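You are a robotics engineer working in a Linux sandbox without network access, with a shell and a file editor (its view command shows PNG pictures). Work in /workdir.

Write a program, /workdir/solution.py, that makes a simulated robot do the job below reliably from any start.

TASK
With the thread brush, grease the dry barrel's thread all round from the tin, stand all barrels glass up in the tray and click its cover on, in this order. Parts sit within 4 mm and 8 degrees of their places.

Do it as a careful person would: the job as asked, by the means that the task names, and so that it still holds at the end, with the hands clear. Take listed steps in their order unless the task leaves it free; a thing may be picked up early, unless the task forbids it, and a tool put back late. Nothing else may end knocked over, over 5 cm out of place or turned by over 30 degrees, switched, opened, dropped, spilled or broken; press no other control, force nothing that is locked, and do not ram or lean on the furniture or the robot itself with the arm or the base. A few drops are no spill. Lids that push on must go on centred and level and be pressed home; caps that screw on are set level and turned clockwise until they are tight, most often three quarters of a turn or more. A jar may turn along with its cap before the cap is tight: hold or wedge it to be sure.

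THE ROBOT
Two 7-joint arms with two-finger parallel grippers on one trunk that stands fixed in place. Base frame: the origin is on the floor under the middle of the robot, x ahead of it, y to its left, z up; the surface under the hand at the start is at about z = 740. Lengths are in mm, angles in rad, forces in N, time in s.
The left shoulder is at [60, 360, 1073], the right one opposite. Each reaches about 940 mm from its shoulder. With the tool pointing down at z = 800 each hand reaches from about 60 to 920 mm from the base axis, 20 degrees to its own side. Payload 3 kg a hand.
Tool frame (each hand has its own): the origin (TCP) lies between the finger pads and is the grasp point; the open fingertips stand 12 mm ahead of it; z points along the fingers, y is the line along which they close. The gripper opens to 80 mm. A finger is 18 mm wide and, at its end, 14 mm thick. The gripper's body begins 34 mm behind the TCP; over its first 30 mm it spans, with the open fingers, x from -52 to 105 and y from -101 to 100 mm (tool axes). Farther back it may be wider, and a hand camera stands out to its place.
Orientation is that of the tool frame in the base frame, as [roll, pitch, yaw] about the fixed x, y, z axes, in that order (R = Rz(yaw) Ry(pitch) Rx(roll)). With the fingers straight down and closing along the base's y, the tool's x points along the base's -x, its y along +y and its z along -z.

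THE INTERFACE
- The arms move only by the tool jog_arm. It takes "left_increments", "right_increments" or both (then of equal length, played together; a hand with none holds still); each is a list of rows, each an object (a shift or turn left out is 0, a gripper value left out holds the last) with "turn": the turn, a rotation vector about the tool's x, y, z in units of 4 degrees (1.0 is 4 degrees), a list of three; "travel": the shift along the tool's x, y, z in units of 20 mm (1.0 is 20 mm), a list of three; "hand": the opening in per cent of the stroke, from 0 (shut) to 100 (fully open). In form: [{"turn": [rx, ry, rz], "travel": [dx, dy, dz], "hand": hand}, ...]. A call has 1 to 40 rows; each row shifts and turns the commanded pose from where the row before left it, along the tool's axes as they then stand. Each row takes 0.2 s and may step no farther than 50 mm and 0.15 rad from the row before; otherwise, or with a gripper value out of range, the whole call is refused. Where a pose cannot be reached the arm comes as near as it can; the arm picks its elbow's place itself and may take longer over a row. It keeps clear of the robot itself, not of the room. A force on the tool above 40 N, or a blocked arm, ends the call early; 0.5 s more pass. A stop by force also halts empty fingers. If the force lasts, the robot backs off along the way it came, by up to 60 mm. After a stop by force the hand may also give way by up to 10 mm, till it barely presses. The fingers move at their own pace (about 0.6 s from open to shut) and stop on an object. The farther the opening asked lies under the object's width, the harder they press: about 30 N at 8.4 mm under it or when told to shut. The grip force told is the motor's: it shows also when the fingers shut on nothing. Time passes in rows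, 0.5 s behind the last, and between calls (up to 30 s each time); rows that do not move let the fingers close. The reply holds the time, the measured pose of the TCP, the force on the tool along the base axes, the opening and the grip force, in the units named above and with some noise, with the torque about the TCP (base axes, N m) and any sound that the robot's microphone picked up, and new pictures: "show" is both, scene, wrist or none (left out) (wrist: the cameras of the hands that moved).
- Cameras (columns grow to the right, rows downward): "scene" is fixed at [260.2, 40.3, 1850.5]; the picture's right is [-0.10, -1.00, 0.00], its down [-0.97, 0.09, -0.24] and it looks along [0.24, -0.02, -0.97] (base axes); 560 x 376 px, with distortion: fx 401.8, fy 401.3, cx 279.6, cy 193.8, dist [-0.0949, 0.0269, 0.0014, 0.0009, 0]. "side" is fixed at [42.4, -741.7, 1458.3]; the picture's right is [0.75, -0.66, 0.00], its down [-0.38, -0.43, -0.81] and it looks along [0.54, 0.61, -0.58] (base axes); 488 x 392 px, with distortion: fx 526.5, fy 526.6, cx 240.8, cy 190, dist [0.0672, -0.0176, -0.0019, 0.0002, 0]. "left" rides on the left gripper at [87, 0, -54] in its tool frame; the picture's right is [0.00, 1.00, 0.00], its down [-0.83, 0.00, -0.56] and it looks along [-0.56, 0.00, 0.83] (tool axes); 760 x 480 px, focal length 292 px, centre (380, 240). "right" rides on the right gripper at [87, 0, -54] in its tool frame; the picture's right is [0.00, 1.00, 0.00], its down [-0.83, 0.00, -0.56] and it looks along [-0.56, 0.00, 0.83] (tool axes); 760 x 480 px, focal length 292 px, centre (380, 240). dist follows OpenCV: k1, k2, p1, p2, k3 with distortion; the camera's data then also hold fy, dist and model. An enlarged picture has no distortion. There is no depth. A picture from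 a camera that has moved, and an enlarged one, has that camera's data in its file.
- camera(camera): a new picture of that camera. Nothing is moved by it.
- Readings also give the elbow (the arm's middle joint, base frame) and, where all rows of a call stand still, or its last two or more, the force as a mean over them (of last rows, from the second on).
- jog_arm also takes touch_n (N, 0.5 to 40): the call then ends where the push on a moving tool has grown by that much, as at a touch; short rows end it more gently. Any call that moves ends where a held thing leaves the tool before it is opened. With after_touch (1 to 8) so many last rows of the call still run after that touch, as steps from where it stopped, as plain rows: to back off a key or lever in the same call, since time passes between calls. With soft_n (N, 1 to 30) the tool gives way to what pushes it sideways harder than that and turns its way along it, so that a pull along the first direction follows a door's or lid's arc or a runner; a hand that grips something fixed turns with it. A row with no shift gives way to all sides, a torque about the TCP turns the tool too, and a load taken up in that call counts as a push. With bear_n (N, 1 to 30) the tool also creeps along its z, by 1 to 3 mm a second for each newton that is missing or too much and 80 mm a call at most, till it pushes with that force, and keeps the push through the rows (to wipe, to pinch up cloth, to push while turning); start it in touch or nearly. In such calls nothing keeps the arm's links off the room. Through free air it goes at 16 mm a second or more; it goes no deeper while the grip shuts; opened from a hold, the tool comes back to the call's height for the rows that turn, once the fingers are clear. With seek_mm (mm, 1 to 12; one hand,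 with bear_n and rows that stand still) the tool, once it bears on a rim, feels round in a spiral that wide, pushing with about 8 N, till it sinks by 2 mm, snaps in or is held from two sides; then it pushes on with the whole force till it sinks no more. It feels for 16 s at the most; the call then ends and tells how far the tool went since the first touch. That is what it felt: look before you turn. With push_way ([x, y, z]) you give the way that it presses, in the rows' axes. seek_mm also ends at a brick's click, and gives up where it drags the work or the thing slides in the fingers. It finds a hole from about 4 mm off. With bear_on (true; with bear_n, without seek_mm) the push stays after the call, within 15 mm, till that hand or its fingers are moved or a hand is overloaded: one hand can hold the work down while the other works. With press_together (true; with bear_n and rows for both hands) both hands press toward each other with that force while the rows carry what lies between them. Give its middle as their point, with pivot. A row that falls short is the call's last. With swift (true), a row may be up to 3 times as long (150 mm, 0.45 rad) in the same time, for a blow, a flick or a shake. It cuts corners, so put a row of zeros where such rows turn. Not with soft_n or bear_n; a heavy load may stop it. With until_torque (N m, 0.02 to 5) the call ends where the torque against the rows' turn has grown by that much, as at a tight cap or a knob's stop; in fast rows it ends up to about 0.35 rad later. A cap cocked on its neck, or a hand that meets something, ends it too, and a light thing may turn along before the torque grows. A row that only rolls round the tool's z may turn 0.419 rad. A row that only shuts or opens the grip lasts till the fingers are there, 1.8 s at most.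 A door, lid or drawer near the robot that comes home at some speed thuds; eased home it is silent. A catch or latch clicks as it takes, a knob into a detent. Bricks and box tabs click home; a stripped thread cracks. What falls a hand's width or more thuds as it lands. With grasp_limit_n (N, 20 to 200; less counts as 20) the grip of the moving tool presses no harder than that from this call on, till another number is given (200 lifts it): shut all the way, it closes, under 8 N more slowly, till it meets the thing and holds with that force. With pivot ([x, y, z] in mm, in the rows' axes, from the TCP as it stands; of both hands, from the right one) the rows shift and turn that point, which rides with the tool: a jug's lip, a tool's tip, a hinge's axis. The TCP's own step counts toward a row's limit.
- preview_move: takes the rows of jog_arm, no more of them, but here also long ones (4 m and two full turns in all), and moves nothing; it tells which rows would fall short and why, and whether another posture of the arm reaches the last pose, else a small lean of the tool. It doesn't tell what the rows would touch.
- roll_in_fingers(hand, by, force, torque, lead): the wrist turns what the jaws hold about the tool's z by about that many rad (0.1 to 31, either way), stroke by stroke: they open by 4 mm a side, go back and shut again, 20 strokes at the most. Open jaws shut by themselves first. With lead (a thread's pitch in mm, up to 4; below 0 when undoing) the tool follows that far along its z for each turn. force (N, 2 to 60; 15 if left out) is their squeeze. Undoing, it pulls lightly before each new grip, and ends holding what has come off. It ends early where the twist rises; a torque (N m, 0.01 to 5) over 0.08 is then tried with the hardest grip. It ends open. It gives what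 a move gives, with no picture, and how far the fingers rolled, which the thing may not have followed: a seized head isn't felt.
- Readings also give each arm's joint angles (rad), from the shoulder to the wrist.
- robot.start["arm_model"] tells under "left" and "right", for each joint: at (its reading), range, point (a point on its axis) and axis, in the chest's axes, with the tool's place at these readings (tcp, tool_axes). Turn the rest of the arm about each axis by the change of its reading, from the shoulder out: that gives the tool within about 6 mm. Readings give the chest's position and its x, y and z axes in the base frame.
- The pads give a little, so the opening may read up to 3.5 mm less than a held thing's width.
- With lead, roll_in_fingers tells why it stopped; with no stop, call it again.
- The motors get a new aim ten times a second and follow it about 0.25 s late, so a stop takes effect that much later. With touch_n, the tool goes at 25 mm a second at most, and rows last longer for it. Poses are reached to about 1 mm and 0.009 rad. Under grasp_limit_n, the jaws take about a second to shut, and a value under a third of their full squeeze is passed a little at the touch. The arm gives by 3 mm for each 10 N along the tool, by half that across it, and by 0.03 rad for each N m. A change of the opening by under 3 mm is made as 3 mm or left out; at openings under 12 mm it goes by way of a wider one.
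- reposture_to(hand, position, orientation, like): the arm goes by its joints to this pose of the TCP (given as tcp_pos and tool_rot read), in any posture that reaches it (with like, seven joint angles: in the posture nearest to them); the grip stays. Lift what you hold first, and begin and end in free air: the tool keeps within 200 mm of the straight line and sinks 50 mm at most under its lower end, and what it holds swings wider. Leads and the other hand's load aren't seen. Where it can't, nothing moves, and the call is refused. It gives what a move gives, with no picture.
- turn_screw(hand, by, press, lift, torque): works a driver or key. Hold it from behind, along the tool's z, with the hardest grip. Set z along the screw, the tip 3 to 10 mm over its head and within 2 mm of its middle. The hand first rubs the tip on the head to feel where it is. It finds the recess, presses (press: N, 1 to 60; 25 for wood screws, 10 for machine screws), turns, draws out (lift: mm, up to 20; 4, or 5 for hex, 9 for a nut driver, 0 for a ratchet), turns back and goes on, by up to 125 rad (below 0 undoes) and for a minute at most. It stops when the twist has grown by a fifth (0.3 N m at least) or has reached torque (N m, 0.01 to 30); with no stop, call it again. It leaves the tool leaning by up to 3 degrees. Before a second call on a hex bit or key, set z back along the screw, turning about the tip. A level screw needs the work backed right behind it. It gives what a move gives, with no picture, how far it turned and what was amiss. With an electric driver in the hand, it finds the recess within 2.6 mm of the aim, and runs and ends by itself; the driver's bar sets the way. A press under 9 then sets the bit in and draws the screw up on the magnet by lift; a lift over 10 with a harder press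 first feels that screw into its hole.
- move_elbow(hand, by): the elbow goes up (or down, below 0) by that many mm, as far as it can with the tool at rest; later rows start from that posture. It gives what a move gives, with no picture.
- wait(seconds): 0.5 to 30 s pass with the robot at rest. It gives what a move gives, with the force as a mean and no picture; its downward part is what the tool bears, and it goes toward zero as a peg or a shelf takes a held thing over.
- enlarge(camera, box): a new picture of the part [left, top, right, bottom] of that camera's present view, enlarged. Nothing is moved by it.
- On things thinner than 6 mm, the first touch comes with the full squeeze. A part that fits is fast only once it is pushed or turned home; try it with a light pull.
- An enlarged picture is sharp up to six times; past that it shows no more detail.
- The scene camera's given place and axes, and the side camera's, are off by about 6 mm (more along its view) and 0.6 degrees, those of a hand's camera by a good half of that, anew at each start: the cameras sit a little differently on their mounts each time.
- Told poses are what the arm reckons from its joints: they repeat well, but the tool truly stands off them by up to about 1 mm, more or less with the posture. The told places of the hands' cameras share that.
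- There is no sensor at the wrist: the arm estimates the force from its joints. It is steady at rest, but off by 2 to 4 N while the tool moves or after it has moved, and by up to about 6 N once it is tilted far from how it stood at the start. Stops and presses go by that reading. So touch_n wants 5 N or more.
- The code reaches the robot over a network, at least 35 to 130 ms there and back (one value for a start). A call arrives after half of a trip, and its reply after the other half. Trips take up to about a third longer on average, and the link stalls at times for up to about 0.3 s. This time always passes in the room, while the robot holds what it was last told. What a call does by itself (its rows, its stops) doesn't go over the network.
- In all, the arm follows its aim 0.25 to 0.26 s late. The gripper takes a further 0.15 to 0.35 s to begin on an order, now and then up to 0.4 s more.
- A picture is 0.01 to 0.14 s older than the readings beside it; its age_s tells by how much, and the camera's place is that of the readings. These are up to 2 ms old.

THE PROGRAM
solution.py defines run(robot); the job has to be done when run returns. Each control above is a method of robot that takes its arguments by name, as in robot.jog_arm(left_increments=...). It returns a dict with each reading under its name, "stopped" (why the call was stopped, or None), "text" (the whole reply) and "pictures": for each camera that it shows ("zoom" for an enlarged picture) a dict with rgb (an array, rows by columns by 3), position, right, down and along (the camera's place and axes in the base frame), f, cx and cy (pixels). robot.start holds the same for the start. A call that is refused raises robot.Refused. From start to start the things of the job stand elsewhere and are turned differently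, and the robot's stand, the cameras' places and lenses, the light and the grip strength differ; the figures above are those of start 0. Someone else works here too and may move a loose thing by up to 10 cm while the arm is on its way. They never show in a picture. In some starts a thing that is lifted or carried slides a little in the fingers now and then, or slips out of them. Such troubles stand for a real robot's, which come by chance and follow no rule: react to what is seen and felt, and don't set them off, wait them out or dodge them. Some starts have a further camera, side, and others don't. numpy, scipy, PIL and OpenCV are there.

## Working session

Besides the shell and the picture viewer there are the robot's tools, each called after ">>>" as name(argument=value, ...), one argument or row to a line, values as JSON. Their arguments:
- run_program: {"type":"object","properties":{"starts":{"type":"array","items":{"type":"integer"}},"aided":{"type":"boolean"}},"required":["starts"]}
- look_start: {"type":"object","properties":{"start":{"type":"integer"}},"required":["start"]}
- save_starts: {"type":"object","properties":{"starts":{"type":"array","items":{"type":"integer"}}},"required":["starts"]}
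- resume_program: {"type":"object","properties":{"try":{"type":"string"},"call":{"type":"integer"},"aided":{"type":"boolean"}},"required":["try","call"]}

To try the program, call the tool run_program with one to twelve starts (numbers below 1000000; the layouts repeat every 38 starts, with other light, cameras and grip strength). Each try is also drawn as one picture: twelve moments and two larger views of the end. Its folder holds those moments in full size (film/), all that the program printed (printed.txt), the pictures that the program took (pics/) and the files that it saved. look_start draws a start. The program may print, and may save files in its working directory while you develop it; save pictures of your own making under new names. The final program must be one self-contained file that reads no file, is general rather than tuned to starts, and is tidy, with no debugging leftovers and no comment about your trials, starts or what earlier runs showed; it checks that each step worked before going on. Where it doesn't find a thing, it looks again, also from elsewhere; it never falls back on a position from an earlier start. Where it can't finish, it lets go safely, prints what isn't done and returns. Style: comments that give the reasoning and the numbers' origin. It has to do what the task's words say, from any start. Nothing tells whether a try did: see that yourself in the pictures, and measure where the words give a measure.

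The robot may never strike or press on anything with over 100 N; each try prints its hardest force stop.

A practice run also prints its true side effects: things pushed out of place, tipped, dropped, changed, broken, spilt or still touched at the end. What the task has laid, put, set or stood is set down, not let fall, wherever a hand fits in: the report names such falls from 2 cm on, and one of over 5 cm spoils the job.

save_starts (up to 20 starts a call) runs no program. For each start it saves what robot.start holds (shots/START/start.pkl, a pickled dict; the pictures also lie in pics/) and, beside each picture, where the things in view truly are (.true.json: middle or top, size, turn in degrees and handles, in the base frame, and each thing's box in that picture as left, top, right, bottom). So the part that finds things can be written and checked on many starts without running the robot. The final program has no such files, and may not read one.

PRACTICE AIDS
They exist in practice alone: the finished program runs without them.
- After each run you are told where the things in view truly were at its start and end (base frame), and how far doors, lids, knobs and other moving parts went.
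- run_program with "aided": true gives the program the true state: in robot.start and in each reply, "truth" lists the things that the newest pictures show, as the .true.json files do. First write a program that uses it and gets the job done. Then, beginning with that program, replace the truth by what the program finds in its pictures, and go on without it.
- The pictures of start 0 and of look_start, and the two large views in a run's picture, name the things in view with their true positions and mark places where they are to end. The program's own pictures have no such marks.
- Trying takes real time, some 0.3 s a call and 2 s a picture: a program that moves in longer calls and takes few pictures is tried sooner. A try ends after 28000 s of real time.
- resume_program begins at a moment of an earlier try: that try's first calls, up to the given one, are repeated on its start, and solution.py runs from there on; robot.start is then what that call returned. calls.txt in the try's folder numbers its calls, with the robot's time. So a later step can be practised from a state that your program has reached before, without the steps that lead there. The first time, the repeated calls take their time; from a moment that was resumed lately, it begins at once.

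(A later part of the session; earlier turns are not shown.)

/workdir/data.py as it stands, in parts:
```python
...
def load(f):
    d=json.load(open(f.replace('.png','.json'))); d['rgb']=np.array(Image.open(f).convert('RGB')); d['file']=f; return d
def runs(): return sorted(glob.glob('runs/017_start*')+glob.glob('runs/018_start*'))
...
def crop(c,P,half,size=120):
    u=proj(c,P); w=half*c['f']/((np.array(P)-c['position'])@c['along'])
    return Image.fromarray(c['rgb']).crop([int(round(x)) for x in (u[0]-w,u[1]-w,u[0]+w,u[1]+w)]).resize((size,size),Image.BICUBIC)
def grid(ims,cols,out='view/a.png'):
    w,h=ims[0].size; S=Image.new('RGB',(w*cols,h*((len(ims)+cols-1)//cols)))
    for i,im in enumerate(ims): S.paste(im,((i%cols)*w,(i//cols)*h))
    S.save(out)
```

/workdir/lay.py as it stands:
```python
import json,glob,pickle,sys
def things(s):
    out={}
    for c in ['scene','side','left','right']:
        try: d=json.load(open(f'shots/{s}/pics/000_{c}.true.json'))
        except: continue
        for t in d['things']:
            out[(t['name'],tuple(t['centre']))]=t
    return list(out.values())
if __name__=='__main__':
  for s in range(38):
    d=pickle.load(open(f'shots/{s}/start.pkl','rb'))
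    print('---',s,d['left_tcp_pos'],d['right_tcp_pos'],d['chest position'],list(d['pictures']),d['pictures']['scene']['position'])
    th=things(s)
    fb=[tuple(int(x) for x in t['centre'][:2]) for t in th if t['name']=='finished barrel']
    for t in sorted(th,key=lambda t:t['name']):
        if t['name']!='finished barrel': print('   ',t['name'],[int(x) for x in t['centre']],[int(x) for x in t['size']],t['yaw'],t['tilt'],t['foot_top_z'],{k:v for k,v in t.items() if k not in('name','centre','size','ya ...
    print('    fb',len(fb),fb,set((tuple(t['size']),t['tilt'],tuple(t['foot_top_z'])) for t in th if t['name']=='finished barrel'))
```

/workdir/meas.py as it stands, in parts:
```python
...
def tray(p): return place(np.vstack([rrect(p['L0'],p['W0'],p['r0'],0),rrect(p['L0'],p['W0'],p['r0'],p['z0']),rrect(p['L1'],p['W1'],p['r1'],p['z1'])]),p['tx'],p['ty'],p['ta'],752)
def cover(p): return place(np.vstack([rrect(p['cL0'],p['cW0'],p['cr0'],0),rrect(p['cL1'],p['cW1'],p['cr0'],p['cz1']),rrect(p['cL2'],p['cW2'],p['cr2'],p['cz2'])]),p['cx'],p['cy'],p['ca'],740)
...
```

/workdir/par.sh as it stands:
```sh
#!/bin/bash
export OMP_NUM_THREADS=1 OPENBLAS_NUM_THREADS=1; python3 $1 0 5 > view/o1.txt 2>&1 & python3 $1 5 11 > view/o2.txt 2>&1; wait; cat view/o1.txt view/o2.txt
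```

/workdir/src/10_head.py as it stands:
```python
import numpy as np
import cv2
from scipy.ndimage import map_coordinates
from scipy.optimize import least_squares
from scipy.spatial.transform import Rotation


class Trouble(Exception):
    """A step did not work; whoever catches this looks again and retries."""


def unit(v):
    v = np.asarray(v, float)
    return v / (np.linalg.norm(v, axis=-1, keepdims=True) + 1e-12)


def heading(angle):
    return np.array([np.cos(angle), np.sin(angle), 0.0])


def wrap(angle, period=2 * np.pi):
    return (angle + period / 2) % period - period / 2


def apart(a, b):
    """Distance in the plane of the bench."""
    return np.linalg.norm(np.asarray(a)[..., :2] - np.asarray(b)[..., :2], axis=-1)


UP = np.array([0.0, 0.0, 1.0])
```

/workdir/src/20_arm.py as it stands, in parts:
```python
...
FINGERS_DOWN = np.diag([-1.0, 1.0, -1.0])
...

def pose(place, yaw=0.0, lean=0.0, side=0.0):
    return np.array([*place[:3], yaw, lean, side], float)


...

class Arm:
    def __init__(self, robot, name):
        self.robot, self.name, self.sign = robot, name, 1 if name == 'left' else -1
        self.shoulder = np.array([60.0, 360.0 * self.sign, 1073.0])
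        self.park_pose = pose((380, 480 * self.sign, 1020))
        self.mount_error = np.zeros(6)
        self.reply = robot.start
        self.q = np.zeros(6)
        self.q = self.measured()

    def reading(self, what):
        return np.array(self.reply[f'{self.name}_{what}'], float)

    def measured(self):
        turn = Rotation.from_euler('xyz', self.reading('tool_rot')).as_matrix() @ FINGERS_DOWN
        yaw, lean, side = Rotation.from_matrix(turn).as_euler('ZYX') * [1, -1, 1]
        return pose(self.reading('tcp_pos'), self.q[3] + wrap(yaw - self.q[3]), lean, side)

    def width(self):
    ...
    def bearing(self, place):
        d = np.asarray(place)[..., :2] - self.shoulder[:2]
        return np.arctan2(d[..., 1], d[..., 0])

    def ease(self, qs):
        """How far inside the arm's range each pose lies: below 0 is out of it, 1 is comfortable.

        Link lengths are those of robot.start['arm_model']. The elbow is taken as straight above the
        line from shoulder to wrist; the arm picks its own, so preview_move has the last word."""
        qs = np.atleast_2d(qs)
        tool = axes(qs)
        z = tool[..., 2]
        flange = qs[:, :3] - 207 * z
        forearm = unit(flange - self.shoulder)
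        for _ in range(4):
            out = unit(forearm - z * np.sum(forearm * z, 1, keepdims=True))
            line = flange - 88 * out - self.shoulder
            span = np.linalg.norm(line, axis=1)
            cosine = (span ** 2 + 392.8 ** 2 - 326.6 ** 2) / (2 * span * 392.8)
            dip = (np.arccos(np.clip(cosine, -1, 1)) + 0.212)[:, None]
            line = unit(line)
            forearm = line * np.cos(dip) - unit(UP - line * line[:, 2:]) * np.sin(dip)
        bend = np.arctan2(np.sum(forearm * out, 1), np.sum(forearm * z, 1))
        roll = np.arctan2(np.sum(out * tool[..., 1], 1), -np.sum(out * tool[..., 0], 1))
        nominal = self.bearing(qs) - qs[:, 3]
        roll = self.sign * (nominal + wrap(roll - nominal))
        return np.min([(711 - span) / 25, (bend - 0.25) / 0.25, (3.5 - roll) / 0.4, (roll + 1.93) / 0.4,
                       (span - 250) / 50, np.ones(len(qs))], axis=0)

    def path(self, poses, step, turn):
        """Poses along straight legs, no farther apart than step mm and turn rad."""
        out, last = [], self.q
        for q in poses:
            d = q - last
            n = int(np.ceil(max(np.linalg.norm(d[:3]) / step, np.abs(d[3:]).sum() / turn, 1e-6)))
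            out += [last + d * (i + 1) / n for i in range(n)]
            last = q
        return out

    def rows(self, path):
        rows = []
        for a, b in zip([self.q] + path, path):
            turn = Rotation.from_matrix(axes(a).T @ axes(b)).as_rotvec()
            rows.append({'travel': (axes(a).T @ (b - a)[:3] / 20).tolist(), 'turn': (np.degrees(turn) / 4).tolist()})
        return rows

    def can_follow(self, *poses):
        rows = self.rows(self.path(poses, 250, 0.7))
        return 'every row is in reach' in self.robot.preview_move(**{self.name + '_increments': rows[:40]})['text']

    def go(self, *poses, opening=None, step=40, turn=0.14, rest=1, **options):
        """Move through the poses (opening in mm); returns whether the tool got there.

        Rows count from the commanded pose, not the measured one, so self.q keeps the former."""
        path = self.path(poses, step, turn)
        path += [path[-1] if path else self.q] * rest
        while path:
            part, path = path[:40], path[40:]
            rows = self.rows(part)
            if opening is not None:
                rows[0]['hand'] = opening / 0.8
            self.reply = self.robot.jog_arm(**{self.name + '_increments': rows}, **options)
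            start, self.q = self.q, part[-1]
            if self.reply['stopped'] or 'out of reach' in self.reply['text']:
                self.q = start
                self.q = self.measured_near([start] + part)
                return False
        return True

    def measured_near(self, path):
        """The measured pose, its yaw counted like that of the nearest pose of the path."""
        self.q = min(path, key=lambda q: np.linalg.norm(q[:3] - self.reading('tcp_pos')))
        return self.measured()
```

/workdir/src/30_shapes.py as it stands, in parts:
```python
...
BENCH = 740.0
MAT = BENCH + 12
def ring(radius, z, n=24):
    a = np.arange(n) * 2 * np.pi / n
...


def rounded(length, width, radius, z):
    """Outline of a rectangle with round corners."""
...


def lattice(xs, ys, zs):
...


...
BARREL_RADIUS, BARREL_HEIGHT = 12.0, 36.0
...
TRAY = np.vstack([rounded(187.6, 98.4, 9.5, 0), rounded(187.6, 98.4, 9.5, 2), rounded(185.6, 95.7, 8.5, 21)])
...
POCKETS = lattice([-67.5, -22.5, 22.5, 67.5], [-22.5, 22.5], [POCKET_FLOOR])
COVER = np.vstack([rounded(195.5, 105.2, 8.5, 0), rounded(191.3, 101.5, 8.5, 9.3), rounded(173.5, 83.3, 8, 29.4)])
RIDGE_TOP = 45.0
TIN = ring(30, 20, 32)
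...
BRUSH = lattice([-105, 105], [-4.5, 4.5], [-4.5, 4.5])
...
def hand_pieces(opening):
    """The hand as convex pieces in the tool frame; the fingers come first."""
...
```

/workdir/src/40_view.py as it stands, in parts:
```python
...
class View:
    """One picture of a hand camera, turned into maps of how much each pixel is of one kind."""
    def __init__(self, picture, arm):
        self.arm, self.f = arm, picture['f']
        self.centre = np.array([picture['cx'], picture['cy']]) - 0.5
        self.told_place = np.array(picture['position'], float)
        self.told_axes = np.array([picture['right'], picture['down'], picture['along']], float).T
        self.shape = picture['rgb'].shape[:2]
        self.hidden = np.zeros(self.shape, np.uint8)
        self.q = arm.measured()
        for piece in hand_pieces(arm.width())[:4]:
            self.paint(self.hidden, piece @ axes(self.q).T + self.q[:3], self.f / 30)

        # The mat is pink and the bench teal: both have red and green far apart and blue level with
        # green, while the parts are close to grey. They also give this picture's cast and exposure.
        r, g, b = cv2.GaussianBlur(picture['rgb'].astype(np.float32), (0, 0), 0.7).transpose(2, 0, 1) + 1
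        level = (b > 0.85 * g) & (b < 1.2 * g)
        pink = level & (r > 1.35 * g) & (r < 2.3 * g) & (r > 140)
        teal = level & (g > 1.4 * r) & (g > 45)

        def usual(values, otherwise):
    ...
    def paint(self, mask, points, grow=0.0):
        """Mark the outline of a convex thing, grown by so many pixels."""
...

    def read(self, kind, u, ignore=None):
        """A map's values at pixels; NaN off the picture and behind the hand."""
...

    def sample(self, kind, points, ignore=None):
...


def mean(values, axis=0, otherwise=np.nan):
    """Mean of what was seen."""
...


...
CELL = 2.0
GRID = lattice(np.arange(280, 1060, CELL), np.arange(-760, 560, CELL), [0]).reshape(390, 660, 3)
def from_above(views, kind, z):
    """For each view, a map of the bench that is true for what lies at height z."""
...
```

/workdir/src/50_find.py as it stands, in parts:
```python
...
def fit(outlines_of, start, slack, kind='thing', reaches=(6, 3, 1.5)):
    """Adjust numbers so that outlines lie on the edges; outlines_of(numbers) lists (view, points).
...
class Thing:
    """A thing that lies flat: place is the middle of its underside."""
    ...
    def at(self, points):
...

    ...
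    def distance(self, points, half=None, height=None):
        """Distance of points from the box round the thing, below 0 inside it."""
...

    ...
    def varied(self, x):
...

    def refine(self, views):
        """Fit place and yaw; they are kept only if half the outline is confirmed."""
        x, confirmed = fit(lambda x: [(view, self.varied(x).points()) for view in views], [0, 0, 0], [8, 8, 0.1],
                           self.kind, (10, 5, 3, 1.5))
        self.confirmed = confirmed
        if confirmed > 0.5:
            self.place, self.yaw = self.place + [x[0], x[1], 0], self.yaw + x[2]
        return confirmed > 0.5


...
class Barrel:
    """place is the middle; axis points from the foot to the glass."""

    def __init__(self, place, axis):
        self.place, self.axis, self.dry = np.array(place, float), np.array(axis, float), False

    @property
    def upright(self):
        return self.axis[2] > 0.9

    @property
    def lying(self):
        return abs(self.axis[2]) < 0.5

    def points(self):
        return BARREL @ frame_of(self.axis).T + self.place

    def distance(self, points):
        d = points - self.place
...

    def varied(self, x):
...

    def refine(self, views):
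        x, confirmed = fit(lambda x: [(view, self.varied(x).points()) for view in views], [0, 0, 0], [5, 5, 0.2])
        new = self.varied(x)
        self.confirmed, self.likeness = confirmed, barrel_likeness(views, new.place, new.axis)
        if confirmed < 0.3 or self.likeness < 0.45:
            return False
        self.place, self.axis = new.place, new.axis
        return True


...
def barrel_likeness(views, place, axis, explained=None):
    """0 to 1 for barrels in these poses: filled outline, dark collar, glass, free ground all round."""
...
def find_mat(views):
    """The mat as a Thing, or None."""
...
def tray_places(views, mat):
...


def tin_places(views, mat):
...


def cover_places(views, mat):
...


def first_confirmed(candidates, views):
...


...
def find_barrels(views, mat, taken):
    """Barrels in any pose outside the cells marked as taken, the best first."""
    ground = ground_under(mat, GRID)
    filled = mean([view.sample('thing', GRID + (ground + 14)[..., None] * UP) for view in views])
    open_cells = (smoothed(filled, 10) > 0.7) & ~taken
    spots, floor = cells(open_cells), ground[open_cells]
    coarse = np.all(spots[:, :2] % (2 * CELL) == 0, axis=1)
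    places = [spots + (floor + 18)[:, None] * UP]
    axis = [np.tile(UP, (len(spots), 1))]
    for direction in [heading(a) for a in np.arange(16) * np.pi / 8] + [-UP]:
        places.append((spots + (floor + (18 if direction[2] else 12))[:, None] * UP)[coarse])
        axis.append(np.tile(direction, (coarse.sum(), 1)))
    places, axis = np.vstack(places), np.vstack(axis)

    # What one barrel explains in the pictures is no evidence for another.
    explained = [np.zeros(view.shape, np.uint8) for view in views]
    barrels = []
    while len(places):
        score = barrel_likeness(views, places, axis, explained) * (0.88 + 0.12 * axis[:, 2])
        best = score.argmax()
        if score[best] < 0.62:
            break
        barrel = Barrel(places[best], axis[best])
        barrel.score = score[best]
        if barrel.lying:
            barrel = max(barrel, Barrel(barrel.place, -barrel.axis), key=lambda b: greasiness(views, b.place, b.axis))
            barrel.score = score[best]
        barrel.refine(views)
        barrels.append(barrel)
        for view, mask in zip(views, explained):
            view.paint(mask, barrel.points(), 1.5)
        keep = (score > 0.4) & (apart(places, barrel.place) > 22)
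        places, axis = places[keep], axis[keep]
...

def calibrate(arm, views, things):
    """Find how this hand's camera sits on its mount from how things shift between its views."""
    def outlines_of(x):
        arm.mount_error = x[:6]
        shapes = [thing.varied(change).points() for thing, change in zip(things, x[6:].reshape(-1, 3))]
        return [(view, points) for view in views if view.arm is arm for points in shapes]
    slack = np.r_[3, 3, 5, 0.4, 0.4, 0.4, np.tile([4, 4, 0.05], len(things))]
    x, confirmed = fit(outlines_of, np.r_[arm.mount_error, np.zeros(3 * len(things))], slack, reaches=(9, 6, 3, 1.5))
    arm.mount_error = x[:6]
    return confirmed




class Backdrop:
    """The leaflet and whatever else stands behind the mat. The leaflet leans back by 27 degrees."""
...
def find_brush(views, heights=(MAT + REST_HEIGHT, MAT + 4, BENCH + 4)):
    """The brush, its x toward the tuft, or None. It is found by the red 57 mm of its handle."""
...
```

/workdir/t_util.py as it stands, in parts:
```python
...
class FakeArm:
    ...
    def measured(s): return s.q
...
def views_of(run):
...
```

```bash
cd /workdir && python3 - <<'E'
s=open('src/20_arm.py').read()
a=s.index('def pose(place'); b=s.index('class Arm')
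s=s[:a]+'''def pose(place, yaw=0.0, lean=0.0):
    """One pose, or one for each of many yaws."""
    return np.stack(np.broadcast_arrays(*place[:3], yaw, lean, 0.0), -1).astype(float)


def axes(q):
    """The tool's axes (as columns) of one pose or of many."""
    return Rotation.from_euler('ZYX', q[..., 3:] * [1, -1, 1]).as_matrix() @ FINGERS_DOWN


def to_room(q, points):
    return points @ np.swapaxes(axes(q), -1, -2) + q[..., None, :3]


def to_tool(q, points):
    return (points - q[:3]) @ axes(q)


def moved(q, shift):
    return q + np.concatenate([shift, np.zeros_like(shift)], -1)


def at_height(q, z):
    return moved(q, (z - q[..., 2:3]) * UP)


def pose_for(place, in_tool, yaw, lean):
    """The pose that brings a point riding with the tool to the given place."""
    q = pose(place, yaw, lean)
    return moved(q, -axes(q) @ in_tool)


'''+s[b:]
s=s.replace('''        self.mount_error = np.zeros(6)
''','''        self.mount_error = np.zeros(6)
        self.load = None
''')
s=s.replace('''    def measured(self):
        turn = Rotation.from_euler('xyz', self.reading('tool_rot')).as_matrix() @ FINGERS_DOWN
        yaw, lean, side = Rotation.from_matrix(turn).as_euler('ZYX') * [1, -1, 1]
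        return pose(self.reading('tcp_pos'), self.q[3] + wrap(yaw - self.q[3]), lean, side)
''','''    def measured(self, among=None):
        """The measured pose, its yaw counted like that of the nearest pose among those given."""
        turn = Rotation.from_euler('xyz', self.reading('tool_rot')).as_matrix() @ FINGERS_DOWN
        q = np.r_[self.reading('tcp_pos'), Rotation.from_matrix(turn).as_euler('ZYX') * [1, -1, 1]]
        near = min(among or [self.q], key=lambda p: np.linalg.norm(p[:3] - q[:3]) + 50 * abs(wrap(p[3] - q[3])))
        q[3] = near[3] + wrap(q[3] - near[3])
        return q
''')
s=s.replace('''    def ease(self, qs):''','''    def yaws(self, place):
        """Headings that the wrist can take over this place; its range is lopsided."""
        return self.bearing(place) - self.sign * np.arange(-1.8, 3.45, 0.13)

    def ease(self, qs):''')
a=s.index('    def path(self')
s=s[:a]+'''    def rows(self, path):
        rows = []
        for a, b in zip([self.q] + path, path):
            turn = Rotation.from_matrix(axes(a).T @ axes(b)).as_rotvec()
            rows.append({'travel': (to_tool(a, b[:3]) / 20).tolist(), 'turn': (np.degrees(turn) / 4).tolist()})
        return rows

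    def can_follow(self, *poses):
        rows = self.rows(path_through([self.q, *poses], 250, 0.7))
        try:
            return 'every row is in reach' in self.robot.preview_move(**{self.name + '_increments': rows})['text']
        except self.robot.Refused:
            return False

    def go(self, *poses, opening=None, step=40, turn=0.14, rest=1, **options):
        """Move through the poses (opening in mm); returns whether the tool got there.

        Rows count from the commanded pose, not the measured one, so self.q keeps the former."""
        path = path_through([self.q, *poses], step, turn)
        path += [path[-1] if path else self.q] * rest
        while path:
            part, path = path[:40], path[40:]
            rows = self.rows(part)
            if opening is not None:
                rows[0]['hand'] = opening / 0.8
            self.reply = self.robot.jog_arm(**{self.name + '_increments': rows}, **options)
            if self.reply['stopped'] or 'out of reach' in self.reply['text']:
                self.q = self.measured([self.q] + part)
                return False
            self.q = part[-1]
        return True

    def move(self, *poses, **options):
        if not self.go(*poses, **options):
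            raise Trouble(f"the {self.name} arm did not get there ({self.reply['stopped'] or 'out of reach'})")

    def look(self):
        return View(self.robot.camera(camera=self.name)['pictures'][self.name], self)

'''
s=s.replace('''class Arm:''','''def path_through(poses, step, turn):
    """Poses after the first along straight legs, no farther apart than step mm and turn rad."""
    path = []
    for a, b in zip(poses, poses[1:]):
        n = int(np.ceil(max(np.linalg.norm((b - a)[:3]) / step, np.abs((b - a)[3:]).sum() / turn, 1e-6)))
        path += [a + (b - a) * (i + 1) / n for i in range(n)]
    return path


class Arm:''')
open('src/20_arm.py','w').write(s)

s=open('src/10_head.py').read()
s=s.replace("import numpy as np\nimport cv2\n","from collections import namedtuple\nfrom functools import lru_cache\n\nimport cv2\nimport numpy as np\n")
open('src/10_head.py','w').write(s)

s=open('src/30_shapes.py').read()
s=s.rstrip('\n')+'''


@lru_cache(None)
def hand_points(opening):
    """Points all over the hand, closest together on its small pieces."""
    share = np.linspace(0, 1, 25)[:, None, None, None]
    points = []
    for piece in hand_pieces(opening):
        between = (piece * share + piece[:, None] * (1 - share)).reshape(-1, 3)
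        spacing = np.ptp(piece, axis=0).min() / 2.5
        points += [piece, between[np.unique(np.round(between / spacing), axis=0, return_index=True)[1]]]
    return np.vstack(points)


def tip_depth(lean):
    """How far the lowest corner of the fingertips lies under the TCP."""
    return 12 * np.cos(lean) + 9 * abs(np.sin(lean))


'''
open('src/30_shapes.py','w').write(s)

s=open('src/40_view.py').read()
s=s.replace('''            self.paint(self.hidden, piece @ axes(self.q).T + self.q[:3], self.f / 30)
''','''            self.paint(self.hidden, to_room(self.q, piece), self.f / 30)
        if arm.load:
            self.paint(self.hidden, to_room(self.q, arm.load.points), self.f / 30)
''')
open('src/40_view.py','w').write(s)

s=open('src/50_find.py').read()
s=s.replace('''    @property
    def lying(self):
        return abs(self.axis[2]) < 0.5

''','')
s=s.replace("self.place, self.axis, self.dry = np.array(place, float), np.array(axis, float), False","self.place, self.axis = np.array(place, float), np.array(axis, float)\n        self.dry = self.staged = False")
s=s.replace('''    for direction in [heading(a) for a in np.arange(16) * np.pi / 8] + [-UP]:
        places.append((spots + (floor + (18 if direction[2] else 12))[:, None] * UP)[coarse])
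        axis.append(np.tile(direction, (coarse.sum(), 1)))''','''    for angle in np.arange(16) * np.pi / 8:
        places.append((spots + (floor + BARREL_RADIUS)[:, None] * UP)[coarse])
        axis.append(np.tile(heading(angle), (coarse.sum(), 1)))''')
s=s.replace('''        barrel.score = score[best]
        if barrel.lying:''','''        if not barrel.upright:''').replace("            barrel.score = score[best]\n","")
s=s.replace('''        new = self.varied(x)
        self.confirmed, self.likeness = confirmed, barrel_likeness(views, new.place, new.axis)
        if confirmed < 0.3 or self.likeness < 0.45:
            return False
        self.place, self.axis = new.place, new.axis
        return True
''','''        new = self.varied(x) if confirmed > 0.3 else self
        if barrel_likeness(views, new.place, new.axis) < 0.45:
            return False
        self.place, self.axis = new.place, new.axis
        return True
''').replace('''    def refine(self, views):
        x, confirmed = fit(lambda x: [(view, self.varied(x).points()) for view in views], [0, 0, 0], [5''','''    def refine(self, views):
        """Fit the place if enough of the outline stands out; returns whether a barrel is there."""
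        x, confirmed = fit(lambda x: [(view, self.varied(x).points()) for view in views], [0, 0, 0], [5''')
s=s.replace("        self.confirmed = confirmed\n","")
s=s.replace('''def calibrate(''','''def glass_in_pockets(views, tray):
    """For each pocket, how much of a glass shows where a seated barrel's top would be."""
    face = np.vstack([ring(3, BARREL_HEIGHT, 6), ring(7, BARREL_HEIGHT, 12)])
    seen = np.array([mean(view.sample('glass', tray.at(POCKETS)[:, None] + face), 1) for view in views])
    return np.ma.median(np.ma.masked_invalid(seen), 0).filled(0)


def calibrate(''')
open('src/50_find.py','w').write(s)
E
cat > src/60_scene.py <<'E'


# --------------------------------------------------------------------------
# What is where, and which hand takes it how
# --------------------------------------------------------------------------
# Things are carried low: at HOVER a held barrel's foot is 15 mm over the tallest thing, a seated barrel.
HOVER = MAT + 90
TIPS_OVER_FOOT = 23.0  # keeps the fingers 3 mm above the thread and 5 mm above the tray
TAKING, LEAVING = 37, 32  # openings round a barrel; neighbours stand 45 mm apart
NO_WAY = 100.0

Load = namedtuple('Load', 'thing points taken_at width')
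Plan = namedtuple('Plan', 'cost arm take put result')


class Scene:
    def __init__(self, views, arms):
        self.mat = find_mat(views)
        self.tray = self.mat and next(tray_places(views, self.mat), None)
        if self.tray is None:
            raise Trouble('the tray is not to be seen')
        for arm in arms:
            calibrate(arm, views, [self.tray])
        self.tray.refine(views)
        self.mat = find_mat(views)
        self.filled = glass_in_pockets(views, self.tray) > 0.4
        taken = (self.tray.distance(GRID) < 8) | (self.mat.distance(GRID) > 150)
        taken |= Backdrop(views, self.mat, [self.tray]).distance(GRID) < 4
        taken |= GRID[..., 0] < self.mat.points()[:, 0].min() - 35  # the bench's front edge
        self.barrels = find_barrels(views, self.mat, taken)
        for arm in arms:
            calibrate(arm, views, [self.tray] + [barrel for barrel in self.barrels if barrel.upright])
        if not self.tray.refine(views):
            raise Trouble('the tray is not to be seen')
        for barrel in self.barrels:
            barrel.refine(views)
        self.tin = first_confirmed(tin_places(views, self.mat), views)
        covers = list(cover_places(views, self.mat))
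        self.cover = first_confirmed(covers, views) or next(iter(covers), None)
        self.brush = find_brush(views)
        for name in ('tin', 'cover', 'brush'):
            if getattr(self, name) is None:
                raise Trouble(f'the {name} is not to be seen')
        self.rest = Thing(lattice([-75, 65], [-16, 16], [8]), self.brush.place, self.brush.yaw)
        self.backdrop = Backdrop(views, self.mat, [self.tray, self.cover])
        bare = np.nan_to_num(np.fmax.reduce(from_above(views, 'mat', MAT))) > 0.7
        self.bare = cv2.distanceTransform(bare.astype(np.uint8), cv2.DIST_L2, 5) * CELL

    def seated(self, pocket):
        return Barrel(self.tray.at(POCKETS[pocket])[0] + UP * BARREL_HEIGHT / 2, UP)

    def things(self):
        seated = [self.seated(pocket) for pocket in np.flatnonzero(self.filled)]
        return [self.tray, self.tin, self.cover, self.brush, self.rest, *self.barrels, *seated]

    def gaps(self, points, leave_out=()):
        """For each obstacle, its distance from each set of points. Heights are known best, so count double."""
        gaps = [self.backdrop.distance(points).min(-1)]
        heights = points[..., 2].min(0)
        low = points[:, heights < max(HOVER - 25, heights.min() + 1)]
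        gaps.append(2 * np.minimum(self.mat.distance(low), low[..., 2] - BENCH).min(-1))
        return np.array(gaps + [thing.distance(low).min(-1) for thing in self.things()
                                if thing not in leave_out and apart(points[:, 0], thing.place).min() < 260])

    def cost(self, arm, qs, opening, leave_out=()):
        """Near 0 for poses with room all round and well within reach; about 1 for 3 mm of room."""
        ease = np.minimum(arm.ease(qs), arm.ease(at_height(qs, HOVER)))
        cost = np.full(len(qs), NO_WAY)
        fair = ease > -0.6
        if fair.any():
            gaps = self.gaps(to_room(qs[fair], hand_points(opening)), leave_out)
            cost[fair] = np.exp(-3 * ease[fair]) + 4 * np.exp(-gaps.clip(0) / 2.5).sum(0) + NO_WAY * (gaps.min(0) < 1.5)
        return cost + 0.5 * np.abs(qs[:, 4]) + 0.04 * np.abs(qs[:, 3] - arm.bearing(qs) + 0.5 * arm.sign)

    def route(self, arm, start, goal, load=None):
        """The way between two raised poses: straight if that is easy, else drawn in to turn."""
        def drawn_in(q, radius):
            out = q[:2] - arm.shoulder[:2]
            return pose((*(arm.shoulder[:2] + out * min(1, radius / np.linalg.norm(out))), q[2]), q[3])

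        def merit(way):
            qs = np.array(path_through([start, *way], 40, 0.2))
            points = hand_points(TAKING) if load is None else np.vstack([hand_points(TAKING), load])
            return min(arm.ease(qs).min(), self.backdrop.distance(to_room(qs, points)).min() / 25, 0.5)
        ways = [[goal]] + [[drawn_in(start, r), drawn_in(goal, r), goal] for r in (740, 660, 580, 500)]
        merits = [merit(way) - 0.02 * i for i, way in enumerate(ways)]
        return ways[int(np.argmax(merits))]

    def spots(self, leave_out, count=8):
        """Bare places on the mat to set a barrel down, roomy ones that both hands reach first."""
        places = GRID[::5, ::5][self.bare[::5, ::5] > 24] + MAT * UP
        room = np.min([thing.distance(places) for thing in self.things() if thing is not leave_out], 0)
        merit = np.minimum(room, 70) - apart(places, (580, 0)) / 6 - 1000 * (room < 30)
        spots = []
        while len(spots) < count and len(merit) and merit.max() > -500:
            spots.append(places[merit.argmax()])
            merit[apart(places, spots[-1]) < 45] = -1000
        return spots

    def grips(self, arm, barrel, leans):
        """For each lean, the best pose to take the barrel by its collar, as (cost, pose)."""
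        for lean in leans:
            if barrel.upright:
                sets = [(arm.yaws(barrel.place), barrel.place)]
                z = barrel.place[2] - BARREL_HEIGHT / 2 + TIPS_OVER_FOOT + tip_depth(lean)
            else:
                along = np.arctan2(barrel.axis[1], barrel.axis[0])
                sets = [(along + np.pi * np.array([k - 2, k]), barrel.place + 10 * barrel.axis) for k in (0, 1, 2)]
                z = barrel.place[2] - BARREL_RADIUS + 2.5 + tip_depth(lean)
            for yaws, place in sets:
                qs = at_height(pose_for(place, np.array([0, 0, 4.0]), yaws, lean), z)
                cost = self.cost(arm, qs, TAKING, [barrel])
                if cost.min() < NO_WAY:
                    yield cost.min(), qs[cost.argmin()]

    def carries(self, arm, barrel, results, leans):
        """Plans to take the barrel and leave it as one of the results, given as (barrel, extra cost)."""
        for cost, take in self.grips(arm, barrel, leans):
            middle, axis = to_tool(take, barrel.place), barrel.axis @ axes(take)
            for result, extra in results:
                if result.upright:
                    yaws, lean = arm.yaws(result.place), np.arctan2(-axis[0], -axis[2])
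                else:
                    turn = np.arctan2(np.cross(barrel.axis, result.axis)[2], barrel.axis @ result.axis)
                    yaws, lean = take[3] + turn + 2 * np.pi * np.arange(-1, 2), take[4]
                if abs(lean) < 1.15:
                    qs = pose_for(result.place, middle, yaws, lean)
                    there = self.cost(arm, qs, LEAVING, [barrel])
                    if there.min() < NO_WAY:
                        yield Plan(cost + there.min() + extra, arm, take, qs[there.argmin()], result)

    def stagings(self, arms, barrel):
        """Plans that make the barrel handier: stand it near the middle, or else lay it so that this can be done."""
        spots = self.spots(barrel)
        standing = [(Barrel(spot + UP * BARREL_HEIGHT / 2, UP), 3 + 0.1 * i) for i, spot in enumerate(spots)]
        leans = np.radians(np.arange(-50, 50, 5))
        plans = [plan for arm in arms for plan in self.carries(arm, barrel, standing, leans)]
        if not barrel.upright and min([NO_WAY] + [plan.cost for plan in plans]) > 9:
            lying = [Barrel(spot + UP * BARREL_RADIUS, heading(a)) for spot in spots for a in np.arange(8) * np.pi / 4]
            lying = [(laid, 5 + self.standing_cost(arms, laid)) for laid in lying]
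            lying = sorted(lying, key=lambda entry: entry[1])[:6]
            plans += [plan for arm in arms for plan in self.carries(arm, barrel, lying, leans)]
        return plans

    def standing_cost(self, arms, barrel):
        """To stand a barrel up the hand turns by 90 degrees, so it must take it leaning toward the foot."""
        return min([NO_WAY] + [cost for arm in arms for cost, take in self.grips(arm, barrel, (0.52, -0.87))
                               if axes(take)[:, 2] @ barrel.axis < 0])

    def seatings(self, arms, barrel):
        """Plans to stand the barrel in a pocket: far ones first, and last those that overhang the mat."""
        if not barrel.upright:
            return []
        empty = [self.seated(pocket) for pocket in np.flatnonzero(~self.filled)]
        if self.tray.place[2] == MAT:
            empty = [b for b in empty if self.mat.distance(b.place * [1, 1, 0]) < 0] or empty
        far = np.array([min(apart(b.place, arm.shoulder) for arm in arms) for b in empty])
        results = list(zip(empty, (far.max() - far) / 100))
        return [plan for arm in arms for plan in self.carries(arm, barrel, results, np.radians(np.arange(-40, 50, 10)))]

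    def cover_plans(self, arm):
        """Plans to take the cover across its ridge, as near the middle as reach allows, and set it on the tray."""
        for lean in np.radians(np.arange(-40, 40, 5)):
            for off in (0, -10, 10, -20, 20):
                yaws = self.cover.yaw + np.pi * np.arange(-2, 3)
                takes = pose_for(self.cover.at([off, 0, 0])[0], np.array([0, 0, 4.0]), yaws, lean)
                takes = at_height(takes, self.cover.place[2] + COVER[:, 2].max() + 2 + tip_depth(lean))
                for cost, take in zip(self.cost(arm, takes, TAKING, [self.cover]), takes):
                    if cost < NO_WAY:
                        yaws = self.tray.yaw + np.pi * np.arange(-2, 3)
                        puts = pose_for(self.tray.place + COVER_HOME * UP, to_tool(take, self.cover.place), yaws, lean)
                        there = self.cost(arm, puts, TAKING, self.things())
                        if there.min() < NO_WAY:
                            yield Plan(cost + there.min() + abs(off) / 10 + abs(lean), arm, take, puts[there.argmin()], None)
E
sed -i 's/^RIDGE_TOP = 45.0/COVER_HOME = 15.5  # of its rim over the tray'"'"'s underside once it has clicked on/' src/30_shapes.py
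sed -i 's/s.w=80/s.w=80; s.load=None/' t_util.py
cat > t_plan.py <<'E'
exec(open('t_util.py').read())
import sys
from lay import things as TH
class Rb: start={f'{h}_{k}':v for h in('left','right') for k,v in(('tcp_pos',[500,0,1000]),('tool_rot',[3.14,0,3.14]))}
arms=[Arm(Rb,'left'),Arm(Rb,'right')]
def scene(s):
    T=TH(s); N={t['name']:t for t in T}; S=Scene.__new__(Scene)
    def th(n,shape,z=None): t=N[n]; return Thing(shape,(*t['centre'][:2],z or t['foot_top_z'][0]),np.radians(t['yaw']))
    br=N['thread brush']['centre']; S.mat=Thing(rounded(355,540,.1,12),(br[0]+120,br[1]+135,740))
    S.tray=th('small blister tray',TRAY); S.tin=th('grease tin',TIN); S.cover=th('small clear cover',COVER); S.brush=th('thread brush',BRUSH,774)
    S.rest=Thing(lattice([-75,65],[-16,16],[8]),S.brush.place,S.brush.yaw); S.filled=np.zeros(8,bool); S.barrels=[]
    for t in T:
        if 'barrel' in t['name'] and not any(apart(b.place,t['centre'])<5 for b in S.barrels):
            ax=UP if t['tilt']<30 else heading(1.57 if s==4 else 0); b=Barrel(t['centre'],ax); b.dry='dry' in t['name']; S.barrels.append(b)
            b.place[2]=(752 if S.mat.distance(b.place*[1,1,0])<0 and t['foot_top_z'][0]>746 else t['foot_top_z'][0])+(18 if b.upright else 12)
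    lf=th('tray leaflet',lattice([-210,210],[-94,94],[0])); B=Backdrop.__new__(Backdrop); solid=np.maximum.accumulate((lf.distance(GRID)<0.1).astype(np.uint8),0)
    B.gaps=cv2.distanceTransform(1-solid,cv2.DIST_L2,5).clip(0,500)*CELL-3; S.backdrop=B
    pl=th('lot hole plate',lattice([-52,52],[-103,103],[4])) if N['lot hole plate']['size'][0]<150 else th('lot hole plate',lattice([-103,103],[-52,52],[4]))
    bare=(S.mat.distance(GRID)<0)&(pl.distance(GRID)>0)
    for t in S.things(): bare&=t.distance(GRID+[0,0,760])>0
    S.bare=cv2.distanceTransform(bare.astype(np.uint8),cv2.DIST_L2,5)*CELL
    return S
def say(p): return f"{p.arm.name[0]}{p.cost:.1f}/{np.degrees(p.take[4]):.0f}"+(f"e{min(p.arm.ease(p.take)[0],p.arm.ease(p.put)[0]):.1f}" if min(p.arm.ease(p.take)[0],p.arm.ease(p.put)[0])<.15 else '')
if __name__=='__main__':
  for s in eval(sys.argv[1]):
    S=scene(s); out=[]; t0=time.time()
    while S.barrels:
        b=min(S.barrels,key=lambda b:(not b.dry,not b.staged,not b.upright,b.place[0]))
        P=S.seatings(arms,b)
        if min([99]+[p.cost for p in P])>4 and not(b.staged and b.upright): P+=S.stagings(arms,b)
        if not P: out.append('NONE'); S.barrels.remove(b); continue
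        p=min(P,key=lambda p:p.cost); S.barrels.remove(b); k=[i for i in range(8) if apart(S.seated(i).place,p.result.place)<1]
        if k: S.filled[k[0]]=True; out.append(say(p) if p.cost>2.5 else '.')
        else: p.result.staged=True; S.barrels.append(p.result); out.append(('S' if p.result.upright else 'LAY')+say(p))
        if len(out)>14: break
    P=[p for a in arms for p in S.cover_plans(a)]
    print(s,' '.join(out),'| cover',P and say(min(P,key=lambda p:p.cost)),round(time.time()-t0))
E
export OMP_NUM_THREADS=1 OPENBLAS_NUM_THREADS=1; timeout 500 python3 t_plan.py "[0,4,5,15,20]"
```

```text
0 . . . . . . . . | cover r1.1/-10 8Traceback (most recent call last):
  File "/workdir/t_plan.py", line 26, in <module>
    S=scene(s); out=[]; t0=time.time()
  File "/workdir/t_plan.py", line 16, in scene
    lf=th('tray leaflet',lattice([-210,210],[-94,94],[0])); B=Backdrop.__new__(Backdrop); solid=np.maximum.accumulate((lf.distance(GRID)<0.1).astype(np.uint8),0)
  File "/workdir/t_plan.py", line 8, in th
    def th(n,shape,z=None): t=N[n]; return Thing(shape,(*t['centre'][:2],z or t['foot_top_z'][0]),np.radians(t['yaw']))
                              ~^^^
KeyError: 'tray leaflet'
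```

```bash
cd /workdir && python3 - <<'E'
from lay import things
for s in range(38):
    T=things(s); n=set(t['name'] for t in T)
    miss=[k for k in('tray leaflet','small blister tray','grease tin','small clear cover','thread brush','lot hole plate','dry barrel') if k not in n]
    if miss: print(s,miss,end='; ')
print()
for s in range(38):
    N={t['name']:t for t in things(s)}
    if 'tray leaflet' in N and 'thread brush' in N: print(N['tray leaflet']['centre'][0]-N['thread brush']['centre'][0],N['tray leaflet']['centre'][1]-N['thread brush']['centre'][1],end=' | ')
E
```

```text
1 ['tray leaflet']; 2 ['tray leaflet']; 4 ['tray leaflet']; 5 ['tray leaflet']; 6 ['tray leaflet']; 7 ['tray leaflet']; 9 ['tray leaflet']; 10 ['tray leaflet']; 11 ['tray leaflet']; 13 ['tray leaflet']; 14 ['tray leaflet']; 15 ['tray leaflet']; 16 ['tray leaflet']; 17 ['tray leaflet']; 18 ['tray leaflet', 'lot hole plate']; 19 ['tray leaflet']; 20 ['tray leaflet']; 21 ['tray leaflet']; 22 ['tray leaflet']; 23 ['tray leaflet']; 24 ['tray leaflet']; 28 ['tray leaflet']; 29 ['tray leaflet']; 30 ['tray leaflet']; 31 ['tray leaflet']; 33 ['tray leaflet']; 34 ['tray leaflet']; 35 ['tray leaflet']; 
440.0 175.0 | 435.0 181.0 | 435.0 156.0 | 426.0 120.0 | 428.0 12.0 | 438.0 130.0 | 438.0 139.0 | 426.0 135.0 | 428.0 139.0 | 467.0 52.0 | 
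```

```bash
cd /workdir && python3 - <<'E'
s=open('t_plan.py').read()
s=s.replace("    lf=th(","    N.setdefault('tray leaflet',dict(centre=[max(br[0]+332,max(b.place[0] for b in S.barrels)+24)+94,br[1]+135],foot_top_z=[740],yaw=-90)); N.setdefault('lot hole plate',dict(centre=[br[0]+150,br[1]+260],foot_top_z=[752],yaw=-90,size=[103]))\n    lf=th(")
open('t_plan.py','w').write(s)
E
export OMP_NUM_THREADS=1 OPENBLAS_NUM_THREADS=1; (timeout 560 python3 t_plan.py "range(0,19)" > view/o1.txt 2>&1 & timeout 560 python3 t_plan.py "range(19,38)" > view/o2.txt 2>&1; wait); cat view/o1.txt view/o2.txt
```

```text
0 . . . . . . . . | cover r1.1/-10 8
1 . . . . . . . Sl3.3/5 . | cover r1.0/-5 6
2 . . . . . . . . | cover r1.0/10 8
3 . . . . . . . . | cover r1.0/-5 8
4 . . . . . . . NONE | cover r1.0/-10 8
5 . . . . . . . NONE | cover r1.0/10 7
6 . . . . . . . . | cover r1.0/-5 7
7 . . . . . . . . | cover r1.0/-10 8
8 . . . . . . . . | cover r1.0/-5 8
9 . . . . . . . . | cover r1.0/-5 7
10 . . . . . . . . | cover r1.0/-5 9
11 . . . . . . . . | cover r1.0/-5 8
12 . . . . . . . . | cover r1.0/-5 9
13 . . . . . . . . | cover r1.0/-10 9
14 . . . . . l2.9/40e0.0 . NONE | cover r0.8/5 4
15 . . . . . . . l4.0/40e-0.2 | cover r1.0/5 5
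16 . . . . . . . . | cover r1.0/-5 6
17 . . . . . . . . | cover r1.0/-5 7
18 . . . . . . . Sl3.5/20 . | cover r1.0/5 6
19 . . . . . . . . | cover r1.0/-5 7
20 . . . . . . . . | cover r4.5/-40e-0.3 6
21 . . . . . . . . | cover r1.0/-5 8
22 . . . . . . . . | cover r1.0/-5 8
23 . . . . . . . . | cover r1.0/-10 7
24 . . . . . . . . | cover r1.0/-5 5
25 . . . . . . . . | cover r1.0/-10 8
26 . . . . . . . . | cover r1.0/-5 6
27 . . . . . . . . | cover r1.0/-5 8
28 . . . . . . . . | cover r1.0/-5 5
29 . . . . . . . NONE | cover r1.0/-5 8
30 . . . . . . . . | cover r1.0/5 5
31 . . . . . . . . | cover r1.0/-5 8
32 . . . . . . . . | cover r1.0/-5 9
33 . . . . . . . . | cover r1.0/-5 8
34 . . . . . . . . | cover r1.0/-5 9
35 . . . . . . . LAYl9.1/25 Sr4.5/30 . | cover r1.0/-5 8
36 . . . . . . . . | cover r1.0/-5 10
37 . . . . . . . . | cover r1.0/-5 9
```

```bash
cd /workdir && cat > t_scene.py <<'E'
exec(open('t_plan.py').read().split("if __name__")[0])
import pickle,os
for r in runs()[int(sys.argv[1]):int(sys.argv[2])]:
    VV,T,A=views_of(r); V=[v for v in VV if v.tag in('first','survey')]
    S=Scene(V,list(A.values())); pickle.dump(S,open(r+'/scene.pkl','wb')); out=[]; n=len(S.barrels); g=glass_in_pockets(V,S.tray).max()
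    while S.barrels:
        b=min(S.barrels,key=lambda b:(not b.dry,not b.staged,not b.upright,b.place[0]))
        P=S.seatings(arms,b)
        if min([99]+[p.cost for p in P])>4 and not(b.staged and b.upright): P+=S.stagings(arms,b)
        if not P: out.append('NONE'+str(b.place)+str(b.axis)+str([(round(c,1),np.degrees(q[3:5]).round()) for a in arms for c,q in S.grips(a,b,np.radians(np.arange(-50,50,10)))])); S.barrels.remove(b); continue
        p=min(P,key=lambda p:p.cost); S.barrels.remove(b); k=[i for i in range(8) if apart(S.seated(i).place,p.result.place)<1]
        if k: S.filled[k[0]]=True; out.append(say(p) if p.cost>2.5 else '.')
        else: p.result.staged=True; S.barrels.append(p.result); out.append(('S' if p.result.upright else 'LAY')+say(p))
        if len(out)>14: break
    P=[p for a in arms for p in S.cover_plans(a)]
    print(r[-2:],n,round(g,2),' '.join(out),'| cover',P and say(min(P,key=lambda p:p.cost)))
E
./par.sh t_scene.py
```

```text
43 8 0.2 . . . . . . . LAYl8.3/-30 Sl4.5/35 . | cover r1.0/10
42 8 0.15 . . . . . . . Sl4.5/35 . | cover r1.0/-10
47 8 0.09 . . . . . . . . | cover r1.0/-5
52 8 0.09 . . . . . . . LAYl7.9/-30 Sl4.5/35 . | cover r1.0/5
53 8 0.03 . . . . . . . l4.3/40e-0.2 | cover r1.0/5
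58 8 0.09 . . . . . . . . | cover r4.5/-40e-0.3
60 8 0.17 . . . . . . . . | cover r1.0/-5
64 8 0.17 . . . . . . . . | cover r1.0/-5
67 8 0.03 . . . . . . . LAYl7.5/-15 Sl4.5/-50 . | cover r1.0/-5
71 8 0.11 . . . . . . . . | cover r1.0/-5
73 8 0.03 . . . . . . . NONE[832.  84. 752.][1. 0. 0.][] | cover r1.0/-5
```

```bash
cd /workdir && cat > t_dbg.py <<'E'
exec(open('t_plan.py').read().split("if __name__")[0])
import pickle
ims=[]
for r in ('runs/018_start73','runs/017_start43'):
    S=pickle.load(open(r+'/scene.pkl','rb')); b=[b for b in S.barrels if not b.upright][0]
    print(b.place,b.axis,S.backdrop.distance(b.place*[1,1,0]+lattice([0,10,18],[-40,0,40],[740])).round(),S.mat.distance(b.place*[1,1,0]))
    VV,T,A=views_of(r)
    for v in VV:
        if v.tag in('survey','barrel') and v.arm.name=='left' and (v.tag=='survey' or apart(v.q,b.place)<20): ims.append(crop(v.s,b.place,60,300))
grid(ims,4)
E
python3 t_dbg.py
```

```text
[832.  84. 752.] [1. 0. 0.] [24. 15. 15. 15.  6.  6.  8. -1. -1.] 23.000030517578125
[892. 196. 752.] [1. 0. 0.] [21. 21. 21. 12. 12. 12.  5.  5.  5.] 31.0
```

View /workdir/view/a.png

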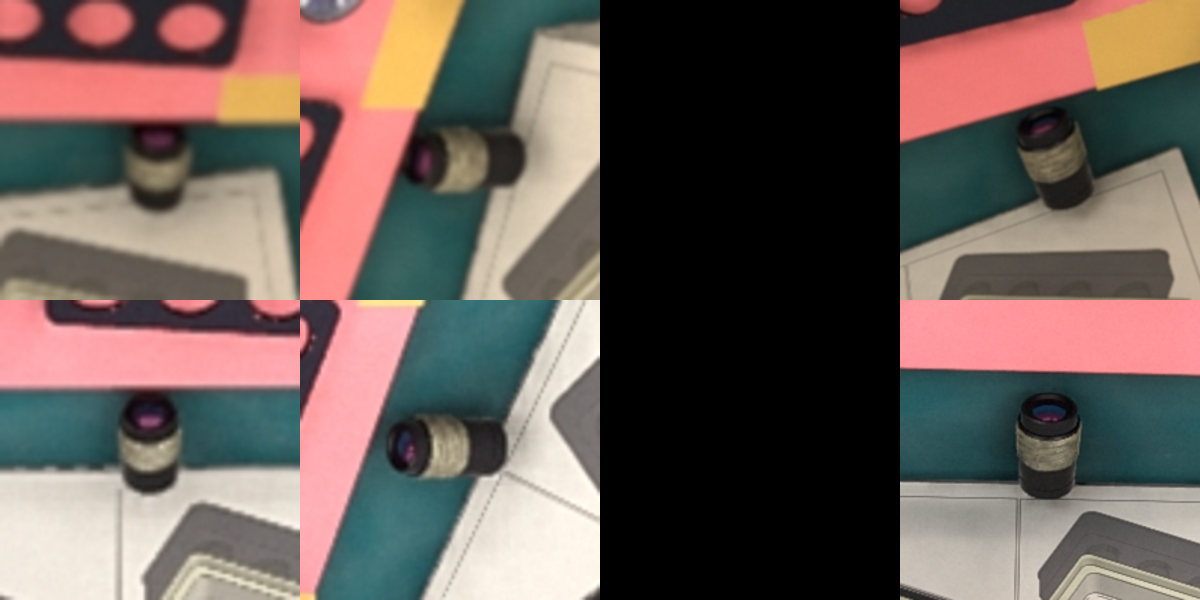

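```bash
cd /workdir && cat > t_dbg.py <<'E'
exec(open('t_plan.py').read().split("if __name__")[0])
import pickle
for r in ('runs/018_start73','runs/017_start43','runs/018_start52','runs/018_start67','runs/018_start42'):
    S=pickle.load(open(r+'/scene.pkl','rb')); b=[b for b in S.barrels if not b.upright][0]
    VV,T,A=views_of(r)
    for h,e in pickle.load(open(r+'/cal.pkl','rb')).items() if r[-2:] in('43','52','42') else (): A[h].mount_error=e
    t=min([t for t in T if 'barrel' in t['name']],key=lambda t:apart(t['centre'],b.place))
    V=[v for v in VV if v.tag in('first','survey')]; H=[v for v in VV if v.tag=='barrel' and apart(v.q,b.place)<20]
    for W in (V,H):
        x,c=fit(lambda x: [(view, b.varied(x).points()) for view in W], [0, 0, 0], [5, 5, 0.2]); n=b.varied(x)
        print(r[-2:],b.place,t['centre'],t['yaw'],x,round(c,2),barrel_likeness(W,n.place,n.axis).round(2))
E
python3 t_dbg.py
```

```text
73 [832.  84. 752.] [835.0, 83.0, 752.0] 92.0 [ 3.46 -0.67 -0.01] 0.14 0.82
73 [832.  84. 752.] [835.0, 83.0, 752.0] 92.0 [ 2.98  1.57 -0.03] 0.4 0.99
43 [892. 196. 752.] [891.0, 194.0, 752.0] -90.0 [-1.02 -0.33 -0.01] 0.28 0.95
43 [892. 196. 752.] [891.0, 194.0, 752.0] -90.0 [ 0.11 -1.4   0.01] 0.6 0.99
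52 [883.8  187.72 752.  ] [885.0, 188.0, 752.0] -88.0 [ 0. -0. -0.] 0.48 0.97
52 [883.8  187.72 752.  ] [885.0, 188.0, 752.0] -88.0 [ 1.08 -0.39 -0.01] 0.74 0.99
67 [840.59 160.51 752.  ] [842.0, 161.0, 752.0] 91.0 [-0.83  1.55  0.  ] 0.24 0.75
67 [840.59 160.51 752.  ] [842.0, 161.0, 752.0] 91.0 [-0.16 -1.61  0.01] 0.91 0.99
42 [590.18 183.86 752.  ] [589.0, 184.0, 752.0] -177.0 [ 0.05 -0.    0.01] 0.57 0.97
42 [590.18 183.86 752.  ] [589.0, 184.0, 752.0] -177.0 [0.7  0.91 0.02] 0.66 0.94
```

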